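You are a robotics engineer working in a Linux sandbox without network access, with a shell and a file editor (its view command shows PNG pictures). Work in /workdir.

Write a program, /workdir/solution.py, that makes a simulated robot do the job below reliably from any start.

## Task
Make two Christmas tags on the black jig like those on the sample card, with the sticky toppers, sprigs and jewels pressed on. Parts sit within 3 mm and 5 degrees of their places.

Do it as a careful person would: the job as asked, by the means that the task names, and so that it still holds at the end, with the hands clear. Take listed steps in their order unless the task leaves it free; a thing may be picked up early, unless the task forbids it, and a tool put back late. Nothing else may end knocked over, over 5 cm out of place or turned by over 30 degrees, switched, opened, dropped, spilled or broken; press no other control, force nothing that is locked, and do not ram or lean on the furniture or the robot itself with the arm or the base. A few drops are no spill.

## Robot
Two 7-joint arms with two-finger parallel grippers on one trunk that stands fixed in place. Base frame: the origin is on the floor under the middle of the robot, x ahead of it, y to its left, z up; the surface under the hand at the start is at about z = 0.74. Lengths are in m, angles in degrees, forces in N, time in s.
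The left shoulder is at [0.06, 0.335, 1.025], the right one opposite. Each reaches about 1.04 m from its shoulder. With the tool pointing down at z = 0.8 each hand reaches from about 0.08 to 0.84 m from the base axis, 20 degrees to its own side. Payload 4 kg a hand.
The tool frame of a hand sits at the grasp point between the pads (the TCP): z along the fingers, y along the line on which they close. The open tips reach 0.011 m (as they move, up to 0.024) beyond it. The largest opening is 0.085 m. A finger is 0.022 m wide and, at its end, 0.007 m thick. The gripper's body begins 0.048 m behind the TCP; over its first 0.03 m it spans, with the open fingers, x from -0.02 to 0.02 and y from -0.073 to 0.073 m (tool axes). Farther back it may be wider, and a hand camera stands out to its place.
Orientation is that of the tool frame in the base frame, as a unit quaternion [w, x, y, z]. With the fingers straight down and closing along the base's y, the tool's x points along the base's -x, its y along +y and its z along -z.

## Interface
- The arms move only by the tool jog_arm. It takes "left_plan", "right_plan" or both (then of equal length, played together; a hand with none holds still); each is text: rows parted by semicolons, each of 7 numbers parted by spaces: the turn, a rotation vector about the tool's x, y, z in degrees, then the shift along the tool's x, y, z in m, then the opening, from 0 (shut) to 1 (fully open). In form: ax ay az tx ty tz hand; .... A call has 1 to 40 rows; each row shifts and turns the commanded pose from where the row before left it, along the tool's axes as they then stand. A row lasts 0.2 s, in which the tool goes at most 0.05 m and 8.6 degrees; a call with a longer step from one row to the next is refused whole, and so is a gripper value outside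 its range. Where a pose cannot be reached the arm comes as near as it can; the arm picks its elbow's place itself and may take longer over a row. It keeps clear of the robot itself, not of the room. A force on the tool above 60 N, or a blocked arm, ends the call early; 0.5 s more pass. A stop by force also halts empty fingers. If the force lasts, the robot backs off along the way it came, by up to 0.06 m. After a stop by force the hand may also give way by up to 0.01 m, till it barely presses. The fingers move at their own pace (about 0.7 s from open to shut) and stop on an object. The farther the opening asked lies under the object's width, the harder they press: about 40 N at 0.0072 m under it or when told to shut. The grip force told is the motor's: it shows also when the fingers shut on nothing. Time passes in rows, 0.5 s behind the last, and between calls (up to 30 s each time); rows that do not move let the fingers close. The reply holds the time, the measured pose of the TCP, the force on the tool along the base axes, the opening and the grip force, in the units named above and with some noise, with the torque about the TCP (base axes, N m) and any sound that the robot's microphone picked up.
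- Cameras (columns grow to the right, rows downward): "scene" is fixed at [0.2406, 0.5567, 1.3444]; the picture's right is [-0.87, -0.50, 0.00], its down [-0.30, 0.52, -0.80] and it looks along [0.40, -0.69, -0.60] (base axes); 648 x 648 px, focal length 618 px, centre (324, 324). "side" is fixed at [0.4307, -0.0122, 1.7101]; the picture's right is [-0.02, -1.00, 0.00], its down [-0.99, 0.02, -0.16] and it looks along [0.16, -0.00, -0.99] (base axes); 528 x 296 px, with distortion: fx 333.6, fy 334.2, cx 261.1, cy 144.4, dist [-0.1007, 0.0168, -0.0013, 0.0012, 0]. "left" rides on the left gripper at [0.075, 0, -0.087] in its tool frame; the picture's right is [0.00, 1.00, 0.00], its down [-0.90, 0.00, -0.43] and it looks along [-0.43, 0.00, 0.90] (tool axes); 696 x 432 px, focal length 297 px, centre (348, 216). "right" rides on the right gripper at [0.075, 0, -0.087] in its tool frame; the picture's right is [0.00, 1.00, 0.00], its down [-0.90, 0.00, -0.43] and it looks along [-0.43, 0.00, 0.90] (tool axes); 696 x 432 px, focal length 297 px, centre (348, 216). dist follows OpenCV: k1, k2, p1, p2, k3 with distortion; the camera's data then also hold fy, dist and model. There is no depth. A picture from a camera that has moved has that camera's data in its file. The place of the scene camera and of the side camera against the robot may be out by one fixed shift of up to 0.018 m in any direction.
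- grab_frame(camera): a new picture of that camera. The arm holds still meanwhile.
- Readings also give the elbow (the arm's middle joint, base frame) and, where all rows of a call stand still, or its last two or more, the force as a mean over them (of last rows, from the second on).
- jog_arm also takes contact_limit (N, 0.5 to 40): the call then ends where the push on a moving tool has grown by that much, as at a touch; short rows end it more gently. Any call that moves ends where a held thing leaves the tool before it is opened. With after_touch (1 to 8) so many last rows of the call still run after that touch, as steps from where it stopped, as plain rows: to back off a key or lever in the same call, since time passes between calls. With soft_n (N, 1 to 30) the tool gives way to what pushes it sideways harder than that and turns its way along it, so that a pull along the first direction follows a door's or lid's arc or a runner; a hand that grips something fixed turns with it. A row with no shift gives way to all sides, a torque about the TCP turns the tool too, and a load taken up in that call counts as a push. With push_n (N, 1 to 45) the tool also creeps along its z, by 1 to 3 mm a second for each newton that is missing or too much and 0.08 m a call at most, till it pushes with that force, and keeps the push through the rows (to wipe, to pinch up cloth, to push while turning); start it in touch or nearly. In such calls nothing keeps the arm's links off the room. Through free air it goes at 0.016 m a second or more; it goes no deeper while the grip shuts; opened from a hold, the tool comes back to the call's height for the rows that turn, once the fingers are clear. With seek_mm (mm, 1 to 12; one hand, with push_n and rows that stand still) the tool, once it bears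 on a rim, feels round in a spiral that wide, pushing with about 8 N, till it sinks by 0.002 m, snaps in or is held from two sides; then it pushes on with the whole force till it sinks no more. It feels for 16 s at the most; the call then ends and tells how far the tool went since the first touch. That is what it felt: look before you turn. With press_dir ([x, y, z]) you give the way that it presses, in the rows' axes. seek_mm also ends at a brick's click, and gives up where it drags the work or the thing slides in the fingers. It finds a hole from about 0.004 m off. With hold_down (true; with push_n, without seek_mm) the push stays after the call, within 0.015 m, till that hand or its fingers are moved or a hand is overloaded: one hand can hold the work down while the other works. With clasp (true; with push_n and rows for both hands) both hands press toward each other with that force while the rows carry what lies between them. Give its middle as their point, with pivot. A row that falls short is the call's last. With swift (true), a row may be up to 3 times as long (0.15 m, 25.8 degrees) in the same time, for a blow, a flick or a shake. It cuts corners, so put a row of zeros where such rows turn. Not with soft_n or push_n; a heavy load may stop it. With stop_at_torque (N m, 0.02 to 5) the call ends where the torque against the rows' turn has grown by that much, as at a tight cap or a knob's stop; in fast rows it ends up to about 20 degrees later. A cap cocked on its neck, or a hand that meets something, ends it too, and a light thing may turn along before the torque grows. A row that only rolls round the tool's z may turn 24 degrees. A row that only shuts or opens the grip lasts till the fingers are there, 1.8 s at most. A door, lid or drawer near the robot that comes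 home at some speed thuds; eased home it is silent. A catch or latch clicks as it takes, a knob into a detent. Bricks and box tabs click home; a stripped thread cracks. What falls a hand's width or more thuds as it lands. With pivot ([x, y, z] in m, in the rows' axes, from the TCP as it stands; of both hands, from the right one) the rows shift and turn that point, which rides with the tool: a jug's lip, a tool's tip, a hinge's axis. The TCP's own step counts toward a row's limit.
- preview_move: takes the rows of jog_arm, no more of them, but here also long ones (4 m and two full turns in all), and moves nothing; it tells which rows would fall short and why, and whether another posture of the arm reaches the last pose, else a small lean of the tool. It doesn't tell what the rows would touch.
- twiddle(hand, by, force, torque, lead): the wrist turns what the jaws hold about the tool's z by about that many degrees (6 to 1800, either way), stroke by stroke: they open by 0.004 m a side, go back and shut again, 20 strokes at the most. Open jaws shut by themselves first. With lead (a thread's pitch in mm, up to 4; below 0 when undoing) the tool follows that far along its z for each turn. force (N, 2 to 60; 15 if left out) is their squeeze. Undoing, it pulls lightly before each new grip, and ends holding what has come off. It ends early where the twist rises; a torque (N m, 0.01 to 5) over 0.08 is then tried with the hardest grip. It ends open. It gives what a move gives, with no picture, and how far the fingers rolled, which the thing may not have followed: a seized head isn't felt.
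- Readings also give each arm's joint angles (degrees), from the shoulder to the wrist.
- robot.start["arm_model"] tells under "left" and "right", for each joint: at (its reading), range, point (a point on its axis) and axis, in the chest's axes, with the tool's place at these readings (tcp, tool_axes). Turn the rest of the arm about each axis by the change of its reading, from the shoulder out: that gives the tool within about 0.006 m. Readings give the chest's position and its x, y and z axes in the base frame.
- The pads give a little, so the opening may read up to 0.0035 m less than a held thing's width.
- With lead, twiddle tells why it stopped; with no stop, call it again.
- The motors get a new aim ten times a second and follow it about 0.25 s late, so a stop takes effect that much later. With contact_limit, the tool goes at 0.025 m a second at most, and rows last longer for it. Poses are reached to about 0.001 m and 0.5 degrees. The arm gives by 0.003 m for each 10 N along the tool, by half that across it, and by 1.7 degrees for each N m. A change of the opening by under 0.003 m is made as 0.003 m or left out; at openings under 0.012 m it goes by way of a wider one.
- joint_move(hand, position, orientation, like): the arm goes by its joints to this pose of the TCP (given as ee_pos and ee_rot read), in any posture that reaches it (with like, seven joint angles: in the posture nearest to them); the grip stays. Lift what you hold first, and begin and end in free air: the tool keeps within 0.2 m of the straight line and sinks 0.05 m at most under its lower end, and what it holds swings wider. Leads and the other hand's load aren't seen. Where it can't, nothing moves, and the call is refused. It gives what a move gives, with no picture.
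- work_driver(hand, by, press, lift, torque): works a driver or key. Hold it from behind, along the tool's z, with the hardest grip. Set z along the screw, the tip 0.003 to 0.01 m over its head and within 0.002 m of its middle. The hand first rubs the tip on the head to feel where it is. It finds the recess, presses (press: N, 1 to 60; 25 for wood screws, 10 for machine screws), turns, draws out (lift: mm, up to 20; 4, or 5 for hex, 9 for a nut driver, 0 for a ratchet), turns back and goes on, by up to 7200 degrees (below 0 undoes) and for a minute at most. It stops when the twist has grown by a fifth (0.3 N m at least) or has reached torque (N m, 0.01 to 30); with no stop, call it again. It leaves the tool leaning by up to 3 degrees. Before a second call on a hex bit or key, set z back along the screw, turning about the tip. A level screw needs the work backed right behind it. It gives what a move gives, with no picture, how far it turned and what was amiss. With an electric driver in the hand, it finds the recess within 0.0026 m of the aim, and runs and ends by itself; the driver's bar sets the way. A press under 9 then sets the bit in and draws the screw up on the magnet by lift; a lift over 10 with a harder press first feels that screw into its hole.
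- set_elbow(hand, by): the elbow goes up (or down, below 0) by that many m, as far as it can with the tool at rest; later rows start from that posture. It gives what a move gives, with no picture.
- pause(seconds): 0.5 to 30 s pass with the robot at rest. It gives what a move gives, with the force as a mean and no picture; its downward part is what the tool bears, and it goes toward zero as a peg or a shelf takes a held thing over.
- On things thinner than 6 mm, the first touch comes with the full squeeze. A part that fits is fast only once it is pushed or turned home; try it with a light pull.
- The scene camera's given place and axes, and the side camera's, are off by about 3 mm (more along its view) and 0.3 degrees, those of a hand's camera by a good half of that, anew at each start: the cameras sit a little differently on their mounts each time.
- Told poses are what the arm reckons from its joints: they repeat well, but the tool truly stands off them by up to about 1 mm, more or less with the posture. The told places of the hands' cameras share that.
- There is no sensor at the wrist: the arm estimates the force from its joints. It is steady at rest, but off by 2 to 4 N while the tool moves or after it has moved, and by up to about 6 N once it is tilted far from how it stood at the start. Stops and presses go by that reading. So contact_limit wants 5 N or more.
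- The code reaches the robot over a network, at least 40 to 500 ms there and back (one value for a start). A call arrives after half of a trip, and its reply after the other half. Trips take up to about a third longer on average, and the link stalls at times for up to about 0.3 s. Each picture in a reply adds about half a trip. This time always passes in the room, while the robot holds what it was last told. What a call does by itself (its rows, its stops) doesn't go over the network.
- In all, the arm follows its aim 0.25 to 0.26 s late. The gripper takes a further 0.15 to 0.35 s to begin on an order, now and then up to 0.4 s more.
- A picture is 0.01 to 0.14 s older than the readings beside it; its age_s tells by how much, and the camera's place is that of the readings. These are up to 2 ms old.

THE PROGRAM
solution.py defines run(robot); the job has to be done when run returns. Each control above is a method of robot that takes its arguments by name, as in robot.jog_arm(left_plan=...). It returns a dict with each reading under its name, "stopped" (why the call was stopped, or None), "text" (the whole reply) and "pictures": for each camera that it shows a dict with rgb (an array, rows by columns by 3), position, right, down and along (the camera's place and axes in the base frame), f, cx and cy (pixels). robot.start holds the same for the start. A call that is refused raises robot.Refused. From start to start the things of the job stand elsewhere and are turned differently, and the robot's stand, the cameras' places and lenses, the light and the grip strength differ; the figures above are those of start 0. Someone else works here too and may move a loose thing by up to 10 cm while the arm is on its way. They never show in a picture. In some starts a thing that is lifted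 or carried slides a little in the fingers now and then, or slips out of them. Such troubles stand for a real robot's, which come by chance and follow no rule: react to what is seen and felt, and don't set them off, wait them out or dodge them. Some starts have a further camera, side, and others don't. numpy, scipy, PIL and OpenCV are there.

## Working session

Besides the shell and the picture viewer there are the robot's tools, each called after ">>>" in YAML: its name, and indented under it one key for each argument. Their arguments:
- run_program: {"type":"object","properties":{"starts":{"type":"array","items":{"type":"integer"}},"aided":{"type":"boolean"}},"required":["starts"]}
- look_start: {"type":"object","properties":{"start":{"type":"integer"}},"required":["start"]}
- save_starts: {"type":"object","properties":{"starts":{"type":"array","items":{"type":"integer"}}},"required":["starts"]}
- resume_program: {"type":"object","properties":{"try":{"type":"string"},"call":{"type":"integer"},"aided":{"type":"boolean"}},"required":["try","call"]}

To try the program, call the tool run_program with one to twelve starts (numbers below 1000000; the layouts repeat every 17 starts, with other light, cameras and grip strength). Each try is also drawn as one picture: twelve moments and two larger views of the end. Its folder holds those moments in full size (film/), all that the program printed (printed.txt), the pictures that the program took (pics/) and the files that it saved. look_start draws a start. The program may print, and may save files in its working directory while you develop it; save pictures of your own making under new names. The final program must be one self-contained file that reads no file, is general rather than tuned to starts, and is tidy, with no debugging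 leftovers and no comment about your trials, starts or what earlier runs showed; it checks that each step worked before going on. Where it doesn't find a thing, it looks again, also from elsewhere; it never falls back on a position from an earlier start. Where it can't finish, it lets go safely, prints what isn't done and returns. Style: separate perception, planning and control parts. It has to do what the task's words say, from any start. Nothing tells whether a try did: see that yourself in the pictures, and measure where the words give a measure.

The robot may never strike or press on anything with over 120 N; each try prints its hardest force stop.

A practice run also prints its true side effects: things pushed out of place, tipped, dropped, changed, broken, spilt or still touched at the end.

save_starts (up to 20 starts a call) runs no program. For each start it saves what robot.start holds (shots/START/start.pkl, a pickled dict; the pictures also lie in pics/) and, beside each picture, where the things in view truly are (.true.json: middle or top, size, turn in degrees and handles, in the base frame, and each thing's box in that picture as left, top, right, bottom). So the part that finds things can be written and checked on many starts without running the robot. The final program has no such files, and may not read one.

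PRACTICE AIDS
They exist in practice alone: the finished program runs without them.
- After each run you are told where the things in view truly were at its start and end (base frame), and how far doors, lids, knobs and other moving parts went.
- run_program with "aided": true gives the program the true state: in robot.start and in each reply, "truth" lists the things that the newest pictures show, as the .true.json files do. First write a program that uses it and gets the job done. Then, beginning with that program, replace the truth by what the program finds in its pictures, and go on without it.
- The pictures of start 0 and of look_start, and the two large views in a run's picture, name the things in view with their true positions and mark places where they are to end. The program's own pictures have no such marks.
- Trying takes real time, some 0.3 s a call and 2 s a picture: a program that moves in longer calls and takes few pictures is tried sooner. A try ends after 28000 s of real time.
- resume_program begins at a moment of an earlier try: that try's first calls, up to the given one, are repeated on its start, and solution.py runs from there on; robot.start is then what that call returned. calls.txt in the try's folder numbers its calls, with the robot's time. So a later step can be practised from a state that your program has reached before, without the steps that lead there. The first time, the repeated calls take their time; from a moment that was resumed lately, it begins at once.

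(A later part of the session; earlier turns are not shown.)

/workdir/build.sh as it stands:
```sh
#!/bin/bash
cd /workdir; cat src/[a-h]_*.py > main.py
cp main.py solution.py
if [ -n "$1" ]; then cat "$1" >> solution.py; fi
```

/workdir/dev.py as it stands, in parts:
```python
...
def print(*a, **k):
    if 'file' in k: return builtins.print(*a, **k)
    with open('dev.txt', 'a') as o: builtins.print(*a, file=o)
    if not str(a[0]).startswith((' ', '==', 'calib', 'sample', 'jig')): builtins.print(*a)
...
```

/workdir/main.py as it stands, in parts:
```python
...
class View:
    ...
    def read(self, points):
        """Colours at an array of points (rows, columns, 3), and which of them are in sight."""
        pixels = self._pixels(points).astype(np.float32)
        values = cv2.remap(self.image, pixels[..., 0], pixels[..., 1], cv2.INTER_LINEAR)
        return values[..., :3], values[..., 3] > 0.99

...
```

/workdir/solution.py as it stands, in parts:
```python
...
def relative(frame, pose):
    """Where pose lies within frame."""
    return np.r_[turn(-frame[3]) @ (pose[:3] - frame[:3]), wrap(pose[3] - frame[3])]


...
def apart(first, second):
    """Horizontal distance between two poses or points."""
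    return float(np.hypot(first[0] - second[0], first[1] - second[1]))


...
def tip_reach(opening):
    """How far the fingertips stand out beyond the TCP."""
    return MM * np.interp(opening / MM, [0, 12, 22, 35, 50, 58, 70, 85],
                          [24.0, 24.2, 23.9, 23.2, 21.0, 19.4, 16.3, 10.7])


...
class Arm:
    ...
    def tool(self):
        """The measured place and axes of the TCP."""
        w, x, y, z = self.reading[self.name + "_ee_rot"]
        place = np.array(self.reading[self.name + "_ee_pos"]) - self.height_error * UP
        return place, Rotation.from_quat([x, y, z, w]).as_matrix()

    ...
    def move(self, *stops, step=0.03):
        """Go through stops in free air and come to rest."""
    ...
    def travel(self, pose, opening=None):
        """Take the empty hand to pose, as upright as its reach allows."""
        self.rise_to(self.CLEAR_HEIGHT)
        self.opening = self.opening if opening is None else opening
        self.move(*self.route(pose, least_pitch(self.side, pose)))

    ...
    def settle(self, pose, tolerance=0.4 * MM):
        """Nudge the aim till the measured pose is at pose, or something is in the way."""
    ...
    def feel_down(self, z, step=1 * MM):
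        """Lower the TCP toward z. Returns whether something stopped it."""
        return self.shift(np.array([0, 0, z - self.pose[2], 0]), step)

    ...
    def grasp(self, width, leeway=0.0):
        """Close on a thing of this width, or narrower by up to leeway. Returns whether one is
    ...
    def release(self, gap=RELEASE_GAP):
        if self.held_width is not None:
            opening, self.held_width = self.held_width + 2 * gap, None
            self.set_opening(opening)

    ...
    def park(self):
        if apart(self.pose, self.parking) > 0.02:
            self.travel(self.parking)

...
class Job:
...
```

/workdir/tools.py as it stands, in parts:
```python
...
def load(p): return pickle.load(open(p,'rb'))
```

```bash
cd /workdir && cat > tmp/endmont.py <<'EOF'
import sys,glob,json,cv2,numpy as np
run=sys.argv[1]
JIG={0:(.575,-.025),1:(.625,.025),2:(.575,-.075),3:(.625,.025),4:(.575,-.125),5:(.525,.025),6:(.575,-.025),7:(.575,-.025),9:(.575,-.025),8:(.625,-.075),16:(.625,-.075),10:(.575,.075),11:(.525,-.025),12:(.525,-.025),13:(.675,-.075),14:(.525,-.075),15:(.625,.075)}
tiles=[]
for d in sorted(glob.glob(f'runs/{run}_start*')):
    s=int(d.split('start')[1]); row=[]
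    for h,sg in(('left',1),('right',-1)):
        f=sorted(glob.glob(f'{d}/pics/*_{h}.png'),key=lambda p:int(p.split('/')[-1].split('_')[0]))[-1]
        c=json.load(open(f[:-3]+'json')); im=cv2.imread(f)
        x,y=JIG[s%17]; y+=sg*.043
        X,Y=np.meshgrid(x-np.arange(-.064,.064,.0003),y-np.arange(-.04,.04,.0003),indexing='ij')
        P=np.dstack([X,Y,np.full_like(X,.762)])-np.array(c['position'])
        z=P@c['along']; u=c['cx']+c['f']*(P@c['right'])/z; v=c['cy']+c['f']*(P@c['down'])/z
        t=cv2.remap(im,u.astype('f4'),v.astype('f4'),cv2.INTER_CUBIC)
        row.append(np.clip(t*(220/np.percentile(t,98)),0,255).astype('u1'))
    t=np.hstack(row); cv2.putText(t,str(s),(4,20),0,.7,(0,255,255),2); tiles.append(t)
while len(tiles)%4: tiles.append(tiles[0]*0)
cv2.imwrite('tmp/endmont.png',np.vstack([np.hstack(tiles[i:i+4]) for i in range(0,len(tiles),4)]))
EOF
cat runs/092_start69/pics/798_right.json | head -c 600; ./py tmp/endmont.py 092; cat src/e_control.py
```

```text
{"position": [0.5782, -0.0175, 0.9139], "right": [-0.0017, 1.0, 0.003], "down": [0.9035, 0.0002, 0.4286], "along": [0.4286, 0.0034, -0.9035], "f": 296.7, "cx": 348.0, "cy": 216.0, "age_s": 0.049}# --------------------------------------------------------------------------------------
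# Control
# --------------------------------------------------------------------------------------

OVERSHOOT = 6 * MM  # how far past a surface a hand aims so as to feel it
MEETING = np.array([0.45, 0.0, 0.98])  # where a part goes from hand to hand
CORNER_PITCH = np.radians(35)  # with it, the corners of one hand's pads fit between the other's


class Arm:
    """One arm with its gripper and camera. side is 1 for the left and -1 for the right."""
    ROWS_PER_CALL = 40
    ROW_TURN = np.radians(8)
    CLEAR_HEIGHT = TABLE + 0.085
    TOUCH = 6.0
    GIVE = 0.72 * MM  # the aim runs ahead of the tool by this for each newton
    PUSH_LEAN = 0.28  # a push that is aimed straight down also drives outward from the shoulder

    def __init__(self, robot, side):
        self.robot, self.side = robot, side
        self.name = "left" if side > 0 else "right"
        self.height_error = 0.0
        self.mount_error = np.zeros(3)
        self.gains = np.ones(3)
        self.reading = robot.start
        self.aim = self.tool
        self.opening = MAX_OPENING
        self.held_width = None
        self.rest_place = None  # pose and pitch at which the held thing can be put down
        self.strain = np.zeros(4)
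        self.stiff_fingers = True

    @property
    def tool(self):
        """The measured place and axes of the TCP."""
        w, x, y, z = self.reading[self.name + "_ee_rot"]
        place = np.array(self.reading[self.name + "_ee_pos"]) - self.height_error * UP
        return place, Rotation.from_quat([x, y, z, w]).as_matrix()

    @staticmethod
    def _stance(tool):
        """Pose and pitch for a place and axes."""
        place, axes = tool
        return np.r_[place, np.arctan2(-axes[0, 1], axes[1, 1])], np.arctan2(-axes[2, 0], -axes[2, 2])

    @property
    def pose(self):
        return self._stance(self.tool)[0]

    @property
    def pitch(self):
        return self._stance(self.aim)[1]

    @property
    def width(self):
        return self.reading[self.name + "_grip_width"]

    @property
    def splayed(self):
        """Whether the opened fingers are being pushed apart."""
        return 0 < self.opening < self.width - 0.95 * MM

    @property
    def upward_force(self):
        return self.reading[self.name + "_wrist_force"][2]

    @property
    def tip_height(self):
        pose, pitch = self._stance(self.tool)
        return pose[2] - tip_drop(self.width, pitch)

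    def _path(self, stops, step):
        """Places and axes, a row apart, from the aim through stops, each a pose and a pitch."""
        path, (pose, pitch) = [], self._stance(self.aim)
        here = np.r_[pose[:3], unwound(self.side, pose[3]), pitch]
        for pose, pitch in stops:
            there = np.r_[pose[:3], unwound(self.side, pose[3]), pitch]
            way = there - here
            count = max(np.linalg.norm(way[:3]) / step, np.linalg.norm(way[3:]) / self.ROW_TURN)
            for point in np.linspace(here, there, int(count) + 2)[1:]:
                path.append((point[:3] - beyond_reach(self.side, point[:4], point[4]), tool_axes(*point[3:])))
            here = there
        return path

    def _plan(self, path):
        rows = []
        for (start, axes), (end, end_axes) in zip([self.aim] + path, path):
            spin = Rotation.from_matrix(axes.T @ end_axes).as_rotvec(degrees=True)
            row = *spin, *(end - start) @ axes, self.opening / MAX_OPENING
            rows.append(" ".join(f"{value:.6f}" for value in row))
        return {self.name + "_plan": ";".join(rows)}

    def _play(self, path, **options):
        """Run a path. Returns why it was stopped, or None."""
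        stopped = None
        for first in range(0, len(path), self.ROWS_PER_CALL):
            piece = path[first:first + self.ROWS_PER_CALL]
            self.reading = self.robot.jog_arm(**self._plan(piece), **options)
            stopped = self.reading["stopped"]
            self.aim = self.tool if stopped else piece[-1]
            if stopped:
                break
        if self.held_width is not None and not self.holding():
            raise Trouble("it slipped from the fingers")
        return stopped

    def move(self, *stops, step=0.03):
        """Go through stops in free air and come to rest."""
        for allowed in (2.5 * MM, 5 * MM):
            path = self._path(stops, step)
            stopped = self._play(path + path[-1:])
            miss = np.linalg.norm(self.tool[0] - path[-1][0])
            if not stopped and miss < allowed:
                return
            self.aim, stops = self.tool, stops[-1:]
            only_let_go = stopped and "left the tool" in stopped and self.held_width is None
            if (stopped or miss > 10 * MM) and not only_let_go:
                break
        raise Trouble(f"the {self.name} arm did not get there ({stopped or 'it fell short'})")

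    def shift(self, by, step, force=TOUCH):
        """Shift and turn the aim gently. Returns whether this force stopped the hand."""
        aim, pitch = self._stance(self.aim)
        return bool(self._play(self._path([(aim + by, pitch)], step), contact_limit=force))

    def can_reach(self, stops):
        path = self._path(stops, 0.1)
        path = path[::-(len(path) // self.ROWS_PER_CALL + 1)][::-1]
        return "fall short" not in self.robot.preview_move(**self._plan(path))["text"]

    def route(self, pose, pitch, height=CLEAR_HEIGHT):
        """Stops that lead up to height, across, and down to pose."""
        here, own_pitch = self._stance(self.aim)
        stops = [(np.r_[here[:2], height, here[3]], own_pitch)] if here[2] < height - 1 * MM else []
        if pose[2] < height:
            stops.append((np.r_[pose[:2], height, pose[3]], pitch))
        return stops + [(pose, pitch)]

    def travel(self, pose, opening=None):
        """Take the empty hand to pose, as upright as its reach allows."""
        self.rise_to(self.CLEAR_HEIGHT)
        self.opening = self.opening if opening is None else opening
        self.move(*self.route(pose, least_pitch(self.side, pose)))

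    def rise_to(self, z, step=0.015):
        pose, pitch = self._stance(self.aim)
        if pose[2] < z - 1 * MM:
            self.move((np.r_[pose[:2], z, pose[3]], pitch), step=step)

    def settle(self, pose, tolerance=0.4 * MM):
        """Nudge the aim till the measured pose is at pose, or something is in the way."""
        for gain in (1.0, 0.7, 0.7, 0.7):
            error = np.r_[(pose - self.pose)[:3], wrap(pose[3] - self.pose[3])]
            if np.abs(error[:3]).max() < tolerance and abs(error[3]) < np.radians(0.6):
                return
            if self.shift(gain * error, 2 * MM):
                return

    def feel_down(self, z, step=1 * MM):
        """Lower the TCP toward z. Returns whether something stopped it."""
        return self.shift(np.array([0, 0, z - self.pose[2], 0]), step)

    def glide(self, *shifts):
        """Shift the aim slowly by each of these in turn, whatever the hand feels."""
        aim, pitch = self._stance(self.aim)
        path = self._path([(aim + shift, pitch) for shift in np.cumsum(shifts, axis=0)], 1.5 * MM)
        self._play(path + path[-1:])

    def bear_down(self, z, force):
        """Lower the TCP to z, where it meets a thing, and stay pushing on that with about this force."""
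        way = np.r_[turn(bearing(self.side, self.pose)) @ [-self.PUSH_LEAN, 0, -1], 0]
        unloaded, missing, gap = self.upward_force, force, self.pose[2] - z
        for _ in range(3):
            self.glide([0, 0, -gap, 0], missing * self.GIVE * way)
            self.strain = self.strain + missing * self.GIVE * way
            missing, gap = force - (self.upward_force - unloaded), 0
            if missing < force / 4 or self.splayed:
                return
        self.ease_off(0.01)
        raise Trouble("nothing was felt under the fingers")

    def _sway(self, stops):
        if not any(beyond_reach(self.side, *stop).any() for stop in stops):
            self._play(self._path(stops, 3 * MM))

    def rock(self, angle, edge):
        """Pitch the hand about the line across its fingertips that lies edge from their middle."""
        aim, pitch = self._stance(self.aim)
        pivot = np.array([np.sign(angle) * edge, 0, tip_reach(self.width)])
        self._sway([(aim + np.r_[(self.aim[1] - tool_axes(aim[3], other)) @ pivot, 0], other)
                    for other in np.linspace(pitch, pitch + angle, 6)[1:]])

    def twist(self, angle, pivot):
        """Turn the hand about the upright line through pivot, away from the wrist's stop and back."""
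        aim, pitch = self._stance(self.aim)
        lever, yaws = (self.pose - pivot)[:3], self.side * angle * (1 - np.abs(np.linspace(-1, 1, 13)[1:]))
        self._sway([(aim + np.r_[turn(yaw) @ lever - lever, yaw], pitch) for yaw in yaws])

    def ease_off(self, height, dab=0.0):
        """Take back the push and rise by height. In between, dab once more with this share of the push."""
        strain, self.strain = self.strain, np.zeros(4)
        hop, rest = np.r_[1.5 * MM * UP, 0], np.zeros(4)
        again = [hop, -hop, dab * strain, rest, rest, -dab * strain] if dab else []
        self.glide(-strain, *again, np.r_[height * UP, 0])

    def wiggle(self, angle=np.radians(5)):
        """Turn the hand to and fro, which loosens a held thing that is stuck down."""
        aim, pitch = self._stance(self.aim)
        stops = [(aim + [0, 0, 0.5 * MM, yaw], pitch) for yaw in (angle, angle, -angle, -angle, 0)]
        self._play(self._path(stops, 2 * MM))

    def set_opening(self, opening):
        """Move the fingers, and wait till they are there or have closed on something."""
        self.opening = float(np.clip(opening, 0, MAX_OPENING))
        for _ in range(3):
            self._play([self.aim])
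            if abs(self.width - self.opening) < 1.5 * MM or self.holding():
                return

    def grasp(self, width, leeway=0.0):
        """Close on a thing of this width, or narrower by up to leeway. Returns whether one is
        held; if not, the fingers are open again."""
        opening = self.opening
        for expected in width - 3 * MM * np.arange(leeway // (3 * MM) + 1):
            self.set_opening(expected - SQUEEZE)
            if self.holding():
                break
        if self.holding() and abs(self.width - expected) < 3 * MM + leeway / 3:
            self.held_width, self.rest_place = self.width, (self.pose, self.pitch)
            return True
        self.set_opening(opening)
        return False

    def holding(self):
        return self.width > self.opening + 1 * MM and self.reading[self.name + "_grip_force"] > 4

    def release(self, gap=RELEASE_GAP):
        if self.held_width is not None:
            opening, self.held_width = self.held_width + 2 * gap, None
            self.set_opening(opening)

    def put_down(self):
        """Carry the held thing over its rest place, lower it till it touches and let it go."""
        pose, pitch = self.rest_place
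        above = pose + [0, 0, 0.01, 0]
        self.move(*self.route(above, pitch, max(above[2], self.pose[2]) + 0.015), step=0.02)
        self.settle(above)
        self.feel_down(TABLE + tip_drop(self.width, pitch) - OVERSHOOT, step=2 * MM)
        self.release()

    def roll(self, angle):
        """Turn the hand about its fingers' axis."""
        place, axes = self.aim
        path = [(place, axes @ turn(part)) for part in np.linspace(0, angle, int(abs(angle) / self.ROW_TURN) + 2)]
        self._play(path[1:] + path[-1:])

    def take_over(self, giver, spot, width, ground):
        """Take a thing from the other hand, crosswise and from its far side, which turns it over.
        spot is the middle of its near side in the giver's tool frame; ground is where it may be put down."""
        yaw, pitch, back = self.side * np.pi / 2, CORNER_PITCH - np.pi / 2, np.array([0, self.side, 0, 0])
        for arm in (self, giver):
            arm.rise_to(MEETING[2])
        giver.move((np.r_[MEETING, -yaw], -np.pi / 2), step=0.02)
        giver.roll(self.side * np.pi / 2)
        corner = giver.tool[0] + giver.tool[1] @ spot + 2.2 * MM * UP
        deepest = min(giver.width / 2 - 5 * MM, 3 * MM)  # past the thing, before the corner jams between the pads
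        tcp = np.r_[corner - tool_axes(yaw, pitch) @ [FINGER_HALF_WIDTH, 0, tip_reach(width)], yaw]
        try:
            self.opening = width + 2 * APPROACH_GAP
            self.move((tcp + 0.06 * back, pitch), (tcp + 12 * MM * back, pitch), step=0.02)
            for depth in (deepest, deepest - 1.5 * MM):
                self.settle(tcp + 10 * MM * back)
                self.shift(-(10 * MM + depth) * back, 1 * MM)
                if self.grasp(width):
                    break
            else:
                raise Trouble("the other hand could not take it")
            self.rest_place = np.r_[ground + tip_drop(width, CORNER_PITCH) * UP, 0], CORNER_PITCH
            giver.release()
        finally:
            self.move((tcp + 0.06 * back, pitch), step=0.01)
            giver.roll(-self.side * np.pi / 2)
            (giver if giver.held_width is None else self).park()

    def look(self):
        picture = dict(self.robot.grab_frame(camera=self.name)["pictures"][self.name])
        picture["position"] = np.array(picture["position"]) - self.height_error * UP
        return View(picture, self.tool, self.width, self.mount_error, self.gains)

    def look_from(self, pose):
        self.travel(pose, MAX_OPENING)
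        return self.look()

    def set_height(self, error):
        """Take in that the arm's heights read this much too high."""
        self.height_error += error
        self.aim = (self.aim[0] - error * UP, self.aim[1])

    @property
    def parking(self):
        return np.array([0.42, 0.38 * self.side, 1.0, np.radians(40) * self.side])

    def park(self):
        if apart(self.pose, self.parking) > 0.02:
            self.travel(self.parking)

    def unfold(self):
        """Go to the parking place in the elbow-out posture that unwound() counts on."""
        axes = tool_axes(self.parking[3], 0)
        x, y, z, w = Rotation.from_matrix(axes).as_quat()
        try:
            self.reading = self.robot.joint_move(hand=self.name, position=self.parking[:3].tolist(),
                                                 orientation=[w, x, y, z], like=ELBOW_OUT)
            self.aim = self.tool
        except self.robot.Refused:
            self.park()
```

View /workdir/tmp/endmont.png

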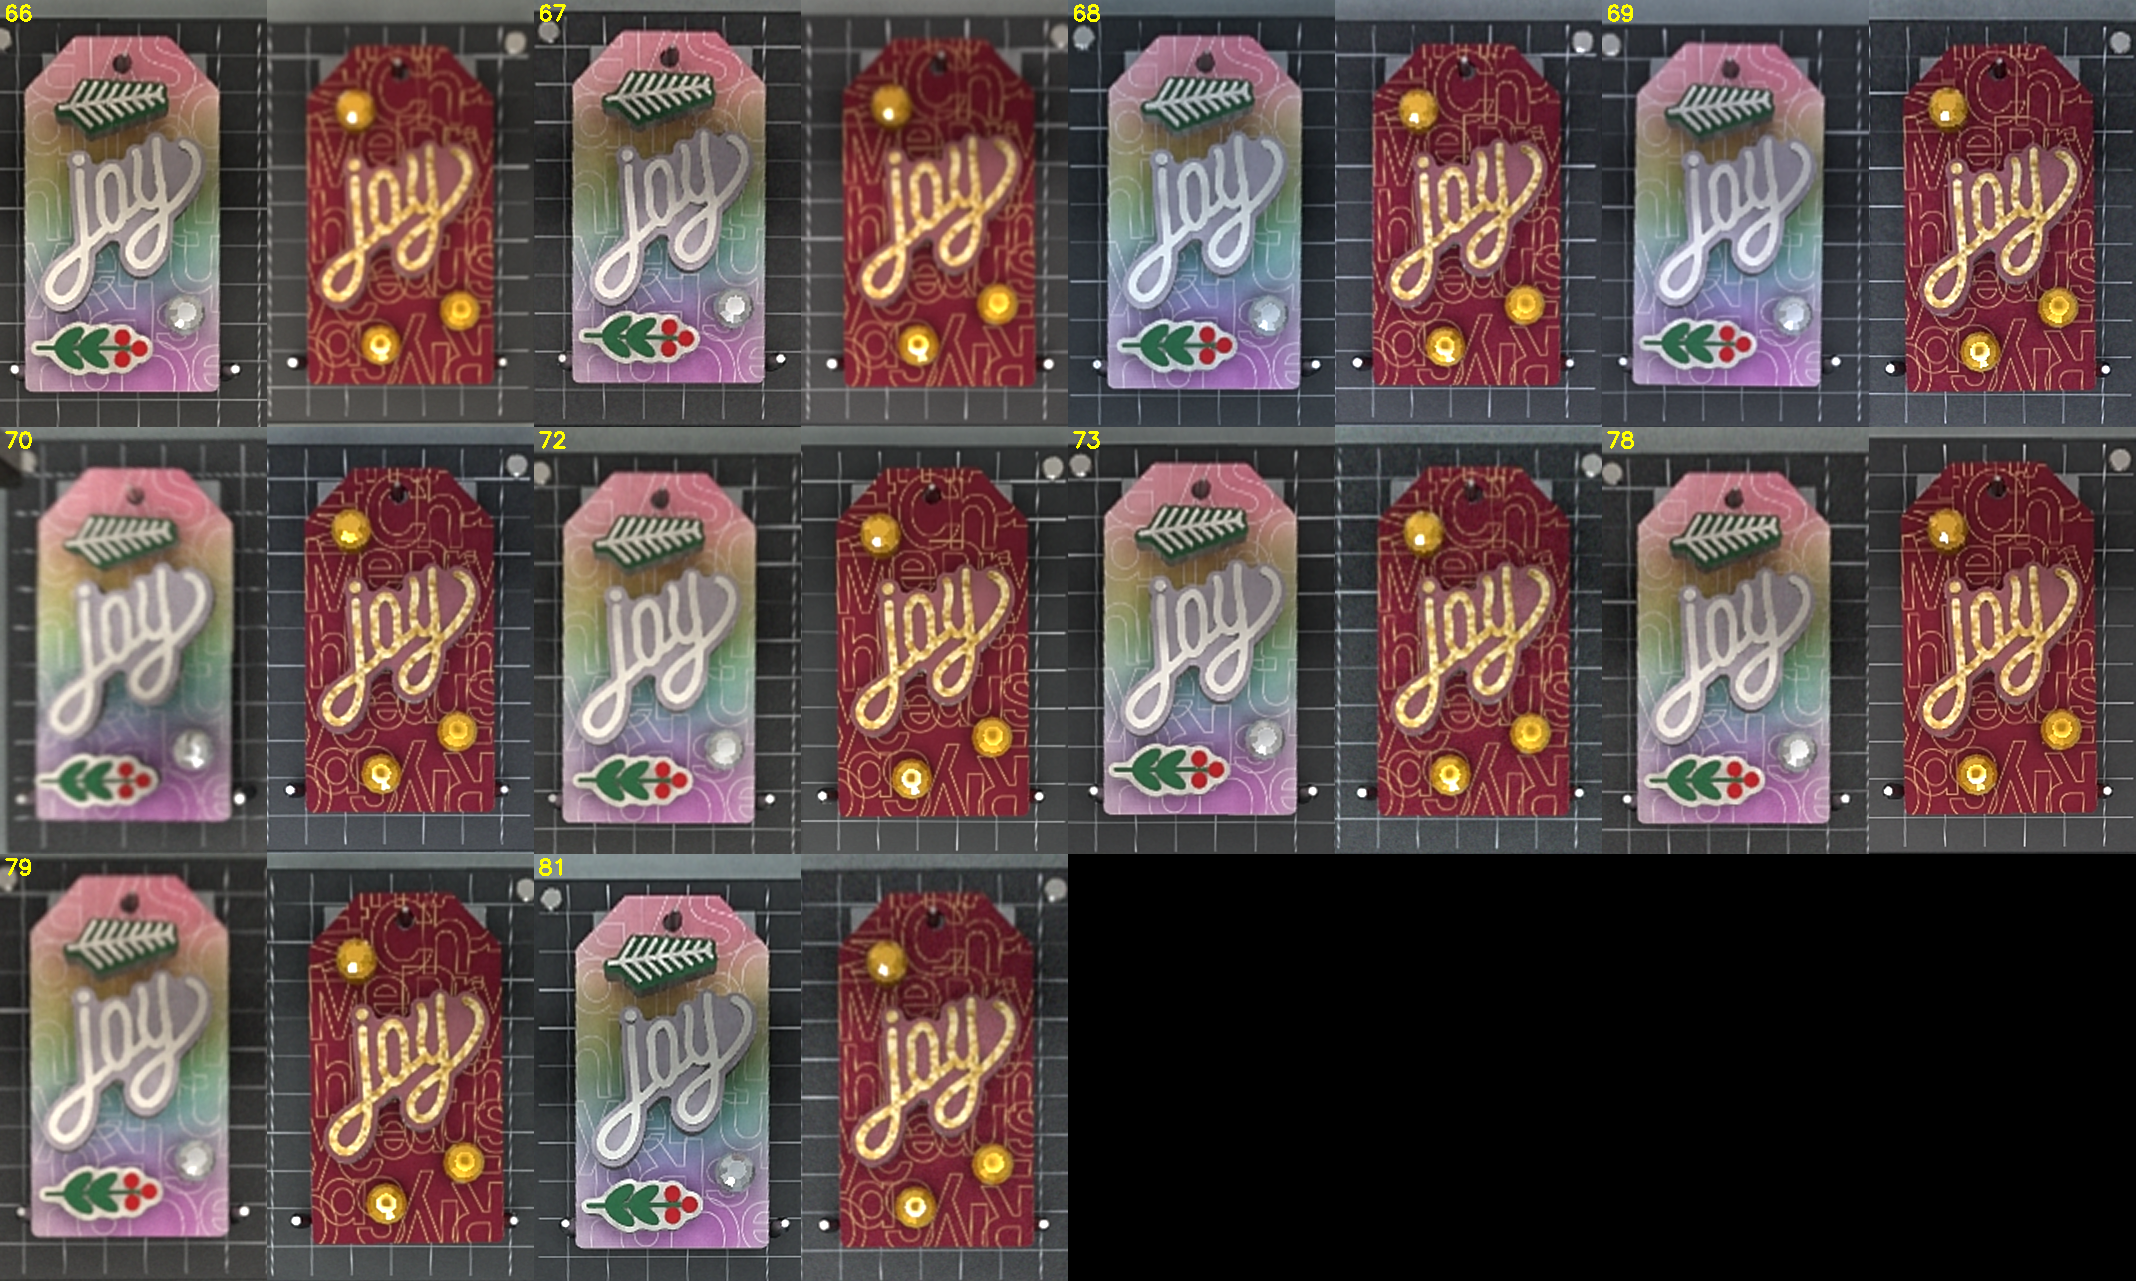

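```bash
cd /workdir && cmp solution.py tmp/solution_v13.py && cat > bond.py <<'EOF'


# ======== glue test after a finished try (not part of the final program) ========
def run(robot):
    job = Job(robot)
    SAMPLE = {'gold joy': [(-4.2, .3, -1.2)], 'gold jewel': [(31.2, 14.1, 0), (-29, -17.2, 0), (-40.9, 6.1, 0)], 'white joy': [(-4.2, 0, 0)], 'berry': [(-40.8, 8.3, 0)], 'fir sprig': [(30.7, 3.2, 8.2)], 'silver jewel': [(-30.8, -18, 0)]}
    tp = lambda t: np.r_[t['centre'], np.radians(t['yaw'] + 90)]
    for side, name in ((1, 'thick rainbow'), (-1, 'thick burgundy')):
        arm = job.arm(side)
        def state():
            ts = robot.grab_frame(camera=arm.name)['truth']
            tag = [t for t in ts if name in t['name']][0]
            return tag, [t for t in ts if any(k in t['name'] for k in SAMPLE) and np.linalg.norm(np.array(t['centre']) - tag['centre']) < .05]
        arm.travel(np.array([.56, 0, .95, 0]), .066)
        pose = tp(state()[0])
        tcp = np.r_[pose[:2], .756 - .005 + tip_reach(.058), pose[3]]
        arm.travel(tcp + [0, 0, .04, 0], .066); tag, before = state()
        out = []
        for t in before:
            r = relative(tp(tag), tp(t)); key = [k for k in SAMPLE if k in t['name']][0]
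            w = min(SAMPLE[key], key=lambda w: apart(w, r * 1e3))
            out.append('%s %.1f/%.0f%s' % (key[:8], apart(w, r * 1e3), np.degrees(r[3]) - w[2], ' TILT%d' % t['tilt'] if t['tilt'] > 1 else ''))
        print('FINAL', tag['name'], 'z', tag['foot_top_z'], ', '.join(out))
        arm.feel_down(tcp[2], step=.003); arm.settle(tcp, .0007); arm.grasp(.058)
        local = lambda t: (np.array(t['centre']) - arm.tool[0]) @ arm.tool[1]
        was = [local(t) - local(tag) for t in before]
        try:
            arm.move((tcp + [0, 0, .02, 0], 0), step=.004)
            arm.move((np.array([.55, side * .2, .95, 0]), 0), step=.02)
            arm.move((np.array([.62, side * .2, .95, 0]), np.radians(80)), step=.02)
            arm.reading = robot.pause(seconds=1); tag, after = state()
            print('BONDS tilt', tag['tilt'], ', '.join('%s %s' % (k['name'][:8], 'ok' if any(np.linalg.norm(local(t) - local(tag) - w) < .004 for t in after) else 'LOST') for k, w in zip(before, was)))
            if side > 0:
                arm.move((np.array([.55, side * .2, .95, 0]), 0), step=.02)
                arm.move((np.array([.40, side * .15, .80, 0]), 0), step=.02); arm.feel_down(.75, step=.002); arm.release()
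                arm.park()
        except Trouble as e: print('BONDS test broke off:', e); arm.release(); arm.park()
EOF
./build.sh bond.py; for d in runs/092_*; do echo $d $(tail -1 $d/calls.txt); done
```

```text
runs/092_start66 519 884.2 s jog_arm
runs/092_start67 734 1256.6 s jog_arm
runs/092_start68 557 963.1 s jog_arm
runs/092_start69 745 1558.0 s jog_arm
runs/092_start70 496 825.3 s jog_arm
runs/092_start72 435 911.6 s jog_arm
runs/092_start73 471 866.5 s jog_arm
runs/092_start78 521 848.8 s jog_arm
runs/092_start79 475 926.6 s jog_arm
runs/092_start81 499 978.3 s jog_arm
```

>>> resume_program:
  try: "092_start70"
  call: 496
  aided: true

```text
start 70: the program ran to its end; ended at 887 s after 28 calls; force stops 0; side effects: joy burgundy is still touched; picture: runs/093_start70/film.png
truly, at the start (base frame, m): thick rainbow tag middle [0.664, 0.131, 0.763], turned -98.0 degrees; white joy topper middle [0.51, 0.121, 0.765], turned -98.0 degrees; fir sprig middle [0.688, 0.055, 0.765], turned -98.0 degrees; berry sprig middle [0.633, 0.062, 0.765], turned -98.0 degrees; silver jewel middle [0.579, 0.07, 0.765], turned -98.0 degrees; thick burgundy tag middle [0.717, -0.294, 0.763], turned -89.0 degrees; gold joy topper middle [0.567, -0.263, 0.765], turned -89.0 degrees; gold jewel middle [0.751, -0.221, 0.765], turned -89.0 degrees; gold jewel middle [0.696, -0.221, 0.765], turned -89.0 degrees; gold jewel middle [0.641, -0.222, 0.765], turned -89.0 degrees; rainbow trimmings board middle [0.595, 0.108, 0.751], turned -98.0 degrees; letter s block middle [0.545, -0.39, 0.752], turned -85.0 degrees; burgundy trimmings board middle [0.652, -0.262, 0.751], turned -89.0 degrees; red album page middle [0.559, 0.28, 0.757], turned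 -90.0 degrees; letter x block middle [0.625, -0.39, 0.752], turned -93.0 degrees; letter r block middle [0.545, -0.455, 0.752], turned -88.0 degrees
truly, at the end (base frame, m): thick rainbow tag middle [0.399, 0.155, 0.741], turned -90.0 degrees; white joy topper middle [0.397, 0.155, 0.744], turned -89.0 degrees; fir sprig middle [0.43, 0.158, 0.744], turned -82.0 degrees; berry sprig middle [0.359, 0.164, 0.744], turned -89.0 degrees; silver jewel middle [0.368, 0.136, 0.745], turned 19.0 degrees; thick burgundy tag middle [0.633, -0.199, 0.949], turned -90.0 degrees; gold joy topper middle [0.629, -0.199, 0.946], turned -90.0 degrees; gold jewel middle [0.635, -0.185, 0.981], turned -92.0 degrees; gold jewel middle [0.624, -0.216, 0.921], turned -90.0 degrees; gold jewel middle [0.621, -0.194, 0.909], turned -90.0 degrees; burgundy trimmings board middle [0.652, -0.263, 0.751], turned -89.0 degrees; sample card middle [0.735, -0.075, 0.745], turned -90.0 degrees; letter x block middle [0.625, -0.39, 0.752], turned -93.0 degrees; letter s block middle [0.545, -0.39, 0.752], turned -85.0 degrees; letter e block middle [0.705, -0.39, 0.752], turned -95.0 degrees; red album page middle [0.559, 0.28, 0.757], turned -90.0 degrees
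FINAL thick rainbow tag z [0.756, 0.758] white jo 2.4/1, fir spri 0.7/1, berry 0.6/1, silver j 1.8/109
BONDS tilt 87 white jo ok, fir spri LOST, berry sp LOST, silver j ok
BONDS test broke off: it slipped from the fingers
FINAL thick burgundy tag z [0.756, 0.758] gold joy 1.2/1, gold jew 1.8/-8, gold jew 1.3/1, gold jew 1.1/1
BONDS tilt 80 gold joy ok, gold jew ok, gold jew ok, gold jew ok
```

```bash
cd /workdir && python3 - <<'EOF'
s=open('bond.py').read()
old=s[s.index("            print('BONDS tilt'"):s.index("            if side > 0:")]
new="""            key = lambda v: np.array([v[1], np.hypot(v[0], v[2])])
            print('BONDS tilt', tag['tilt'], 'moved on the tag, mm:', ', '.join('%s %.1f' % (k['name'][:8], 1e3 * min([np.linalg.norm(key(local(t) - local(tag)) - key(w)) for t in after if t['name'] == k['name']] + [.099])) for k, w in zip(before, was)))
"""
open('bond.py','w').write(s.replace(old,new))
EOF
./build.sh bond.py; ./py -c "import solution"
```

```text
(no output)
```

>>> resume_program:
  try: "092_start66"
  call: 519
  aided: true

```text
start 66: the program ran to its end; ended at 946 s after 29 calls; force stops 0; side effects: joy burgundy is still touched; picture: runs/094_start66/film.png
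truly, at the start (base frame, m): thick rainbow tag middle [0.632, 0.286, 0.763], turned -96.0 degrees; white joy topper middle [0.48, 0.27, 0.765], turned -96.0 degrees; fir sprig middle [0.66, 0.211, 0.765], turned -96.0 degrees; berry sprig middle [0.605, 0.216, 0.765], turned -96.0 degrees; silver jewel middle [0.55, 0.222, 0.765], turned -96.0 degrees; thick burgundy tag middle [0.765, -0.155, 0.763], turned -84.0 degrees; gold joy topper middle [0.612, -0.138, 0.765], turned -84.0 degrees; gold jewel middle [0.792, -0.079, 0.765], turned -84.0 degrees; gold jewel middle [0.738, -0.085, 0.765], turned -84.0 degrees; gold jewel middle [0.683, -0.09, 0.765], turned -84.0 degrees; red album page middle [0.609, 0.43, 0.757], turned -90.0 degrees; gold album cover middle [0.695, 0.43, 0.757], turned -90.0 degrees; page rest middle [0.695, 0.43, 0.748], turned -90.0 degrees; rainbow trimmings board middle [0.564, 0.261, 0.751], turned -96.0 degrees; blue album page middle [0.781, 0.43, 0.757], turned -90.0 degrees; album back middle [0.655, 0.61, 0.751], turned -90.0 degrees
truly, at the end (base frame, m): thick rainbow tag middle [0.4, 0.151, 0.741], turned -90.0 degrees; white joy topper middle [0.396, 0.151, 0.745], turned -90.0 degrees; fir sprig middle [0.431, 0.154, 0.744], turned -82.0 degrees; berry sprig middle [0.359, 0.16, 0.745], turned -91.0 degrees; silver jewel middle [0.369, 0.133, 0.745], turned 16.0 degrees; thick burgundy tag middle [0.636, -0.199, 0.948], turned -90.0 degrees; gold joy topper middle [0.632, -0.198, 0.945], turned -90.0 degrees; gold jewel middle [0.625, -0.193, 0.909], turned -91.0 degrees; gold jewel middle [0.626, -0.218, 0.919], turned -83.0 degrees; gold jewel middle [0.637, -0.186, 0.98], turned -90.0 degrees; letter s block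 middle [0.595, -0.24, 0.752], turned -85.0 degrees; letter x block middle [0.675, -0.24, 0.752], turned -93.0 degrees; letter r block middle [0.595, -0.305, 0.752], turned -88.0 degrees; burgundy trimmings board middle [0.697, -0.13, 0.751], turned -84.0 degrees; red wedge middle [0.675, -0.305, 0.75], turned -90.0 degrees; letter e block middle [0.755, -0.24, 0.752], turned -95.0 degrees
FINAL thick rainbow tag z [0.756, 0.758] white jo 0.2/0, fir spri 0.4/-0, berry 0.7/0, silver j 1.0/106
BONDS tilt 80 moved on the tag, mm: white jo 1.2, fir spri 0.2, berry sp 1.0, silver j 0.5
FINAL thick burgundy tag z [0.756, 0.758] gold joy 0.7/1, gold jew 0.1/-3, gold jew 1.3/37, gold jew 0.8/-1
BONDS tilt 80 moved on the tag, mm: gold joy 0.0, gold jew 0.7, gold jew 1.2, gold jew 1.0
```

>>> resume_program:
  try: "092_start67"
  call: 734
  aided: true

```text
start 67: the program ran to its end; ended at 1323 s after 31 calls; force stops 0; side effects: joy burgundy is still touched; picture: runs/095_start67/film.png
truly, at the start (base frame, m): thick rainbow tag middle [0.714, 0.159, 0.763], turned -89.0 degrees; white joy topper middle [0.565, 0.124, 0.765], turned -89.0 degrees; fir sprig middle [0.75, 0.088, 0.765], turned -89.0 degrees; berry sprig middle [0.695, 0.086, 0.765], turned -89.0 degrees; silver jewel middle [0.64, 0.085, 0.765], turned -89.0 degrees; thick burgundy tag middle [0.721, -0.297, 0.763], turned -87.0 degrees; gold joy topper middle [0.569, -0.274, 0.765], turned -87.0 degrees; gold jewel middle [0.751, -0.223, 0.765], turned -87.0 degrees; gold jewel middle [0.697, -0.226, 0.765], turned -87.0 degrees; gold jewel middle [0.642, -0.229, 0.765], turned -87.0 degrees; rainbow trimmings board middle [0.65, 0.125, 0.751], turned -89.0 degrees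; red album page middle [0.609, 0.28, 0.757], turned -90.0 degrees; gold album cover middle [0.695, 0.28, 0.757], turned -90.0 degrees; page rest middle [0.695, 0.28, 0.748], turned -90.0 degrees; burgundy trimmings board middle [0.654, -0.269, 0.751], turned -87.0 degrees; letter s block middle [0.595, -0.39, 0.752], turned -85.0 degrees
truly, at the end (base frame, m): thick rainbow tag middle [0.4, 0.151, 0.741], turned -90.0 degrees; white joy topper middle [0.396, 0.151, 0.745], turned -89.0 degrees; fir sprig middle [0.432, 0.155, 0.745], turned -83.0 degrees; berry sprig middle [0.36, 0.16, 0.745], turned -92.0 degrees; silver jewel middle [0.369, 0.132, 0.745], turned 54.0 degrees; thick burgundy tag middle [0.633, -0.199, 0.947], turned -90.0 degrees; gold joy topper middle [0.629, -0.199, 0.945], turned -90.0 degrees; gold jewel middle [0.623, -0.217, 0.92], turned -90.0 degrees; gold jewel middle [0.621, -0.193, 0.908], turned -90.0 degrees; gold jewel middle [0.634, -0.185, 0.978], turned -90.0 degrees; burgundy trimmings board middle [0.654, -0.27, 0.751], turned -87.0 degrees; letter s block middle [0.595, -0.39, 0.752], turned -85.0 degrees; letter x block middle [0.675, -0.39, 0.752], turned -93.0 degrees; sample card middle [0.785, -0.075, 0.745], turned -90.0 degrees; letter e block middle [0.755, -0.39, 0.752], turned -95.0 degrees; red album page middle [0.609, 0.28, 0.757], turned -90.0 degrees
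FINAL thick rainbow tag z [0.756, 0.758] white jo 1.0/1, fir spri 1.3/-0, berry 1.1/-2, silver j 1.0/145
BONDS tilt 80 moved on the tag, mm: white jo 0.2, fir spri 0.2, berry sp 0.3, silver j 0.3
FINAL thick burgundy tag z [0.756, 0.758] gold joy 1.2/2, gold jew 1.3/1, gold jew 0.9/1, gold jew 0.2/2
BONDS tilt 80 moved on the tag, mm: gold joy 0.5, gold jew 0.5, gold jew 0.6, gold jew 0.2
```

>>> resume_program:
  try: "092_start81"
  call: 499
  aided: true

```text
start 81: the program ran to its end; ended at 1055 s after 32 calls; force stops 0; side effects: joy burgundy is still touched; picture: runs/096_start81/film.png
truly, at the start (base frame, m): thick rainbow tag middle [0.748, 0.143, 0.763], turned -92.0 degrees; white joy topper middle [0.597, 0.115, 0.765], turned -92.0 degrees; fir sprig middle [0.781, 0.07, 0.765], turned -92.0 degrees; berry sprig middle [0.726, 0.071, 0.765], turned -92.0 degrees; silver jewel middle [0.671, 0.073, 0.765], turned -92.0 degrees; thick burgundy tag middle [0.707, -0.313, 0.763], turned -92.0 degrees; gold joy topper middle [0.558, -0.274, 0.765], turned -92.0 degrees; gold jewel middle [0.744, -0.241, 0.765], turned -92.0 degrees; gold jewel middle [0.689, -0.239, 0.765], turned -92.0 degrees; gold jewel middle [0.634, -0.237, 0.765], turned -92.0 degrees; red album page middle [0.659, 0.28, 0.757], turned -90.0 degrees; rainbow trimmings board middle [0.682, 0.112, 0.751], turned -92.0 degrees; burgundy trimmings board middle [0.643, -0.277, 0.751], turned -92.0 degrees; letter s block middle [0.645, -0.39, 0.752], turned -85.0 degrees; gold album cover middle [0.745, 0.28, 0.757], turned -90.0 degrees; page rest middle [0.745, 0.28, 0.748], turned -90.0 degrees
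truly, at the end (base frame, m): thick rainbow tag middle [0.399, 0.149, 0.741], turned -90.0 degrees; white joy topper middle [0.396, 0.148, 0.744], turned -89.0 degrees; fir sprig middle [0.43, 0.153, 0.745], turned -82.0 degrees; berry sprig middle [0.358, 0.158, 0.744], turned -89.0 degrees; silver jewel middle [0.368, 0.13, 0.745], turned 19.0 degrees; thick burgundy tag middle [0.633, -0.2, 0.947], turned -90.0 degrees; gold joy topper middle [0.628, -0.2, 0.943], turned -90.0 degrees; gold jewel middle [0.633, -0.185, 0.978], turned -90.0 degrees; gold jewel middle [0.624, -0.216, 0.919], turned -90.0 degrees; gold jewel middle [0.621, -0.194, 0.907], turned -90.0 degrees; burgundy trimmings board middle [0.643, -0.279, 0.751], turned -92.0 degrees; letter s block middle [0.645, -0.39, 0.752], turned -85.0 degrees; letter x block middle [0.725, -0.39, 0.752], turned -93.0 degrees; letter r block middle [0.645, -0.455, 0.752], turned -88.0 degrees; sample card middle [0.835, -0.075, 0.745], turned -90.0 degrees; letter e block middle [0.805, -0.39, 0.752], turned -95.0 degrees
FINAL thick rainbow tag z [0.756, 0.758] white jo 1.6/0, fir spri 0.4/-1, berry 0.7/1, silver j 1.0/109
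BONDS tilt 80 moved on the tag, mm: white jo 0.8, fir spri 0.3, berry sp 0.5, silver j 0.3
FINAL thick burgundy tag z [0.756, 0.758] gold joy 0.4/0, gold jew 0.2/1, gold jew 1.6/1, gold jew 0.1/1
BONDS tilt 80 moved on the tag, mm: gold joy 1.4, gold jew 0.8, gold jew 1.3, gold jew 0.6
```

>>> resume_program:
  try: "092_start69"
  call: 745
  aided: true

```text
start 69: the program ran to its end; ended at 1623 s after 30 calls; force stops 0; side effects: joy burgundy is still touched; picture: runs/097_start69/film.png
truly, at the start (base frame, m): thick rainbow tag middle [0.689, 0.243, 0.763], turned -90.0 degrees; white joy topper middle [0.539, 0.209, 0.765], turned -90.0 degrees; fir sprig middle [0.724, 0.171, 0.765], turned -90.0 degrees; berry sprig middle [0.669, 0.17, 0.765], turned -90.0 degrees; silver jewel middle [0.614, 0.169, 0.765], turned -90.0 degrees; thick burgundy tag middle [0.719, -0.195, 0.763], turned -81.0 degrees; gold joy topper middle [0.566, -0.187, 0.765], turned -81.0 degrees; gold jewel middle [0.741, -0.118, 0.765], turned -81.0 degrees; gold jewel middle [0.687, -0.127, 0.765], turned -81.0 degrees; gold jewel middle [0.633, -0.136, 0.765], turned -81.0 degrees; burgundy trimmings board middle [0.649, -0.174, 0.751], turned -81.0 degrees; letter s block middle [0.595, -0.29, 0.752], turned -85.0 degrees; letter x block middle [0.675, -0.29, 0.752], turned -93.0 degrees; letter r block middle [0.595, -0.355, 0.752], turned -88.0 degrees; red wedge middle [0.675, -0.355, 0.75], turned -90.0 degrees; letter e block middle [0.755, -0.29, 0.752], turned -95.0 degrees
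truly, at the end (base frame, m): thick rainbow tag middle [0.402, 0.151, 0.741], turned -91.0 degrees; white joy topper middle [0.398, 0.149, 0.744], turned -90.0 degrees; fir sprig middle [0.433, 0.154, 0.744], turned -83.0 degrees; berry sprig middle [0.361, 0.16, 0.745], turned -91.0 degrees; thick burgundy tag middle [0.634, -0.2, 0.948], turned -90.0 degrees; gold joy topper middle [0.63, -0.2, 0.944], turned -90.0 degrees; gold jewel middle [0.625, -0.217, 0.921], turned 48.0 degrees; gold jewel middle [0.623, -0.193, 0.908], turned -90.0 degrees; gold jewel middle [0.635, -0.185, 0.981], turned -90.0 degrees; burgundy trimmings board middle [0.649, -0.173, 0.751], turned -81.0 degrees; letter x block middle [0.675, -0.29, 0.752], turned -93.0 degrees; letter e block middle [0.755, -0.29, 0.752], turned -95.0 degrees; red wedge middle [0.675, -0.355, 0.75], turned -90.0 degrees; letter a block middle [0.755, -0.355, 0.752], turned -92.0 degrees; red album page middle [0.609, 0.38, 0.757], turned -90.0 degrees; type holder middle [0.655, -0.48, 0.748], turned -90.0 degrees
FINAL thick rainbow tag z [0.756, 0.758] white jo 1.6/1, fir spri 0.4/-0, berry 1.0/0, silver j 1.8/110
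BONDS tilt 80 moved on the tag, mm: white jo 1.2, fir spri 0.5, berry sp 0.3, silver j 99.0
FINAL thick burgundy tag z [0.756, 0.758] gold joy 0.3/1, gold jew 1.7/101, gold jew 0.4/0, gold jew 1.7/1
BONDS tilt 80 moved on the tag, mm: gold joy 0.1, gold jew 1.1, gold jew 1.5, gold jew 0.8
```

>>> resume_program:
  try: "092_start68"
  call: 557
  aided: true

```text
start 68: the program ran to its end; ended at 1030 s after 29 calls; force stops 0; side effects: joy burgundy is still touched; picture: runs/098_start68/film.png
truly, at the start (base frame, m): thick rainbow tag middle [0.722, 0.191, 0.763], turned -91.0 degrees; white joy topper middle [0.571, 0.161, 0.765], turned -91.0 degrees; fir sprig middle [0.755, 0.119, 0.765], turned -91.0 degrees; berry sprig middle [0.7, 0.119, 0.765], turned -91.0 degrees; silver jewel middle [0.645, 0.12, 0.765], turned -91.0 degrees; thick burgundy tag middle [0.695, -0.261, 0.763], turned -98.0 degrees; gold joy topper middle [0.552, -0.208, 0.765], turned -98.0 degrees; gold jewel middle [0.74, -0.194, 0.765], turned -98.0 degrees; gold jewel middle [0.686, -0.186, 0.765], turned -98.0 degrees; gold jewel middle [0.631, -0.179, 0.765], turned -98.0 degrees; letter s block middle [0.545, -0.34, 0.752], turned -85.0 degrees; red album page middle [0.559, 0.33, 0.757], turned -90.0 degrees; rainbow trimmings board middle [0.656, 0.16, 0.751], turned -91.0 degrees; burgundy trimmings board middle [0.636, -0.22, 0.751], turned -98.0 degrees; letter x block middle [0.625, -0.34, 0.752], turned -93.0 degrees; gold album cover middle [0.645, 0.33, 0.757], turned -90.0 degrees
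truly, at the end (base frame, m): thick rainbow tag middle [0.401, 0.151, 0.741], turned -90.0 degrees; white joy topper middle [0.397, 0.151, 0.745], turned -90.0 degrees; fir sprig middle [0.432, 0.154, 0.744], turned -82.0 degrees; berry sprig middle [0.36, 0.16, 0.745], turned -90.0 degrees; silver jewel middle [0.369, 0.133, 0.745], turned 18.0 degrees; thick burgundy tag middle [0.632, -0.2, 0.947], turned -90.0 degrees; gold joy topper middle [0.628, -0.2, 0.944], turned -90.0 degrees; gold jewel middle [0.623, -0.217, 0.92], turned -90.0 degrees; gold jewel middle [0.634, -0.185, 0.978], turned -90.0 degrees; gold jewel middle [0.621, -0.193, 0.907], turned -90.0 degrees; burgundy trimmings board middle [0.636, -0.219, 0.751], turned -98.0 degrees; letter x block middle [0.625, -0.34, 0.752], turned -93.0 degrees; letter s block middle [0.545, -0.34, 0.752], turned -85.0 degrees; letter e block middle [0.705, -0.34, 0.752], turned -95.0 degrees; red album page middle [0.559, 0.33, 0.757], turned -90.0 degrees; red wedge middle [0.625, -0.405, 0.75], turned -90.0 degrees
FINAL thick rainbow tag z [0.756, 0.758] white jo 0.2/0, fir spri 1.2/-0, berry 0.4/0, silver j 1.6/108
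BONDS tilt 80 moved on the tag, mm: white jo 0.7, fir spri 0.9, berry sp 0.3, silver j 0.6
FINAL thick burgundy tag z [0.756, 0.758] gold joy 1.2/1, gold jew 1.0/1, gold jew 0.9/2, gold jew 0.9/2
BONDS tilt 80 moved on the tag, mm: gold joy 0.0, gold jew 0.2, gold jew 0.2, gold jew 0.3
```

>>> resume_program:
  try: "092_start72"
  call: 435
  aided: true

```text
start 72: the program ran to its end; ended at 990 s after 32 calls; force stops 0; side effects: joy burgundy is still touched; picture: runs/099_start72/film.png
truly, at the start (base frame, m): thick rainbow tag middle [0.675, 0.081, 0.763], turned -93.0 degrees; white joy topper middle [0.523, 0.055, 0.765], turned -93.0 degrees; fir sprig middle [0.706, 0.008, 0.765], turned -93.0 degrees; berry sprig middle [0.652, 0.01, 0.765], turned -93.0 degrees; silver jewel middle [0.597, 0.012, 0.765], turned -93.0 degrees; thick burgundy tag middle [0.615, -0.358, 0.763], turned -101.0 degrees; gold joy topper middle [0.475, -0.296, 0.765], turned -101.0 degrees; gold jewel middle [0.664, -0.293, 0.765], turned -101.0 degrees; gold jewel middle [0.61, -0.282, 0.765], turned -101.0 degrees; gold jewel middle [0.556, -0.271, 0.765], turned -101.0 degrees; burgundy trimmings board middle [0.558, -0.313, 0.751], turned -101.0 degrees; red album page middle [0.559, 0.23, 0.757], turned -90.0 degrees; letter s block middle [0.545, -0.44, 0.752], turned -85.0 degrees; rainbow trimmings board middle [0.608, 0.051, 0.751], turned -93.0 degrees; letter x block middle [0.625, -0.44, 0.752], turned -93.0 degrees; gold album cover middle [0.645, 0.23, 0.757], turned -90.0 degrees
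truly, at the end (base frame, m): thick rainbow tag middle [0.401, 0.149, 0.741], turned -90.0 degrees; white joy topper middle [0.397, 0.15, 0.744], turned -89.0 degrees; fir sprig middle [0.432, 0.153, 0.744], turned -81.0 degrees; berry sprig middle [0.36, 0.157, 0.744], turned -90.0 degrees; silver jewel middle [0.37, 0.13, 0.745], turned -124.0 degrees; thick burgundy tag middle [0.634, -0.199, 0.946], turned -90.0 degrees; gold joy topper middle [0.63, -0.198, 0.944], turned -90.0 degrees; gold jewel middle [0.623, -0.192, 0.906], turned -90.0 degrees; gold jewel middle [0.625, -0.216, 0.918], turned -90.0 degrees; gold jewel middle [0.635, -0.184, 0.978], turned -90.0 degrees; burgundy trimmings board middle [0.558, -0.313, 0.751], turned -102.0 degrees; sample card middle [0.735, -0.125, 0.745], turned -90.0 degrees; letter x block middle [0.625, -0.44, 0.752], turned -93.0 degrees; red album page middle [0.559, 0.23, 0.757], turned -90.0 degrees; letter s block middle [0.545, -0.44, 0.752], turned -85.0 degrees; album back middle [0.605, 0.41, 0.751], turned -90.0 degrees
FINAL thick rainbow tag z [0.756, 0.758] white jo 0.2/0, fir spri 0.4/-0, berry 0.4/0, silver j 2.0/-34
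BONDS tilt 80 moved on the tag, mm: white jo 0.0, fir spri 0.1, berry sp 0.6, silver j 0.1
FINAL thick burgundy tag z [0.756, 0.758] gold joy 1.2/1, gold jew 1.2/0, gold jew 0.4/0, gold jew 1.4/1
BONDS tilt 80 moved on the tag, mm: gold joy 1.0, gold jew 0.6, gold jew 0.5, gold jew 0.6
```

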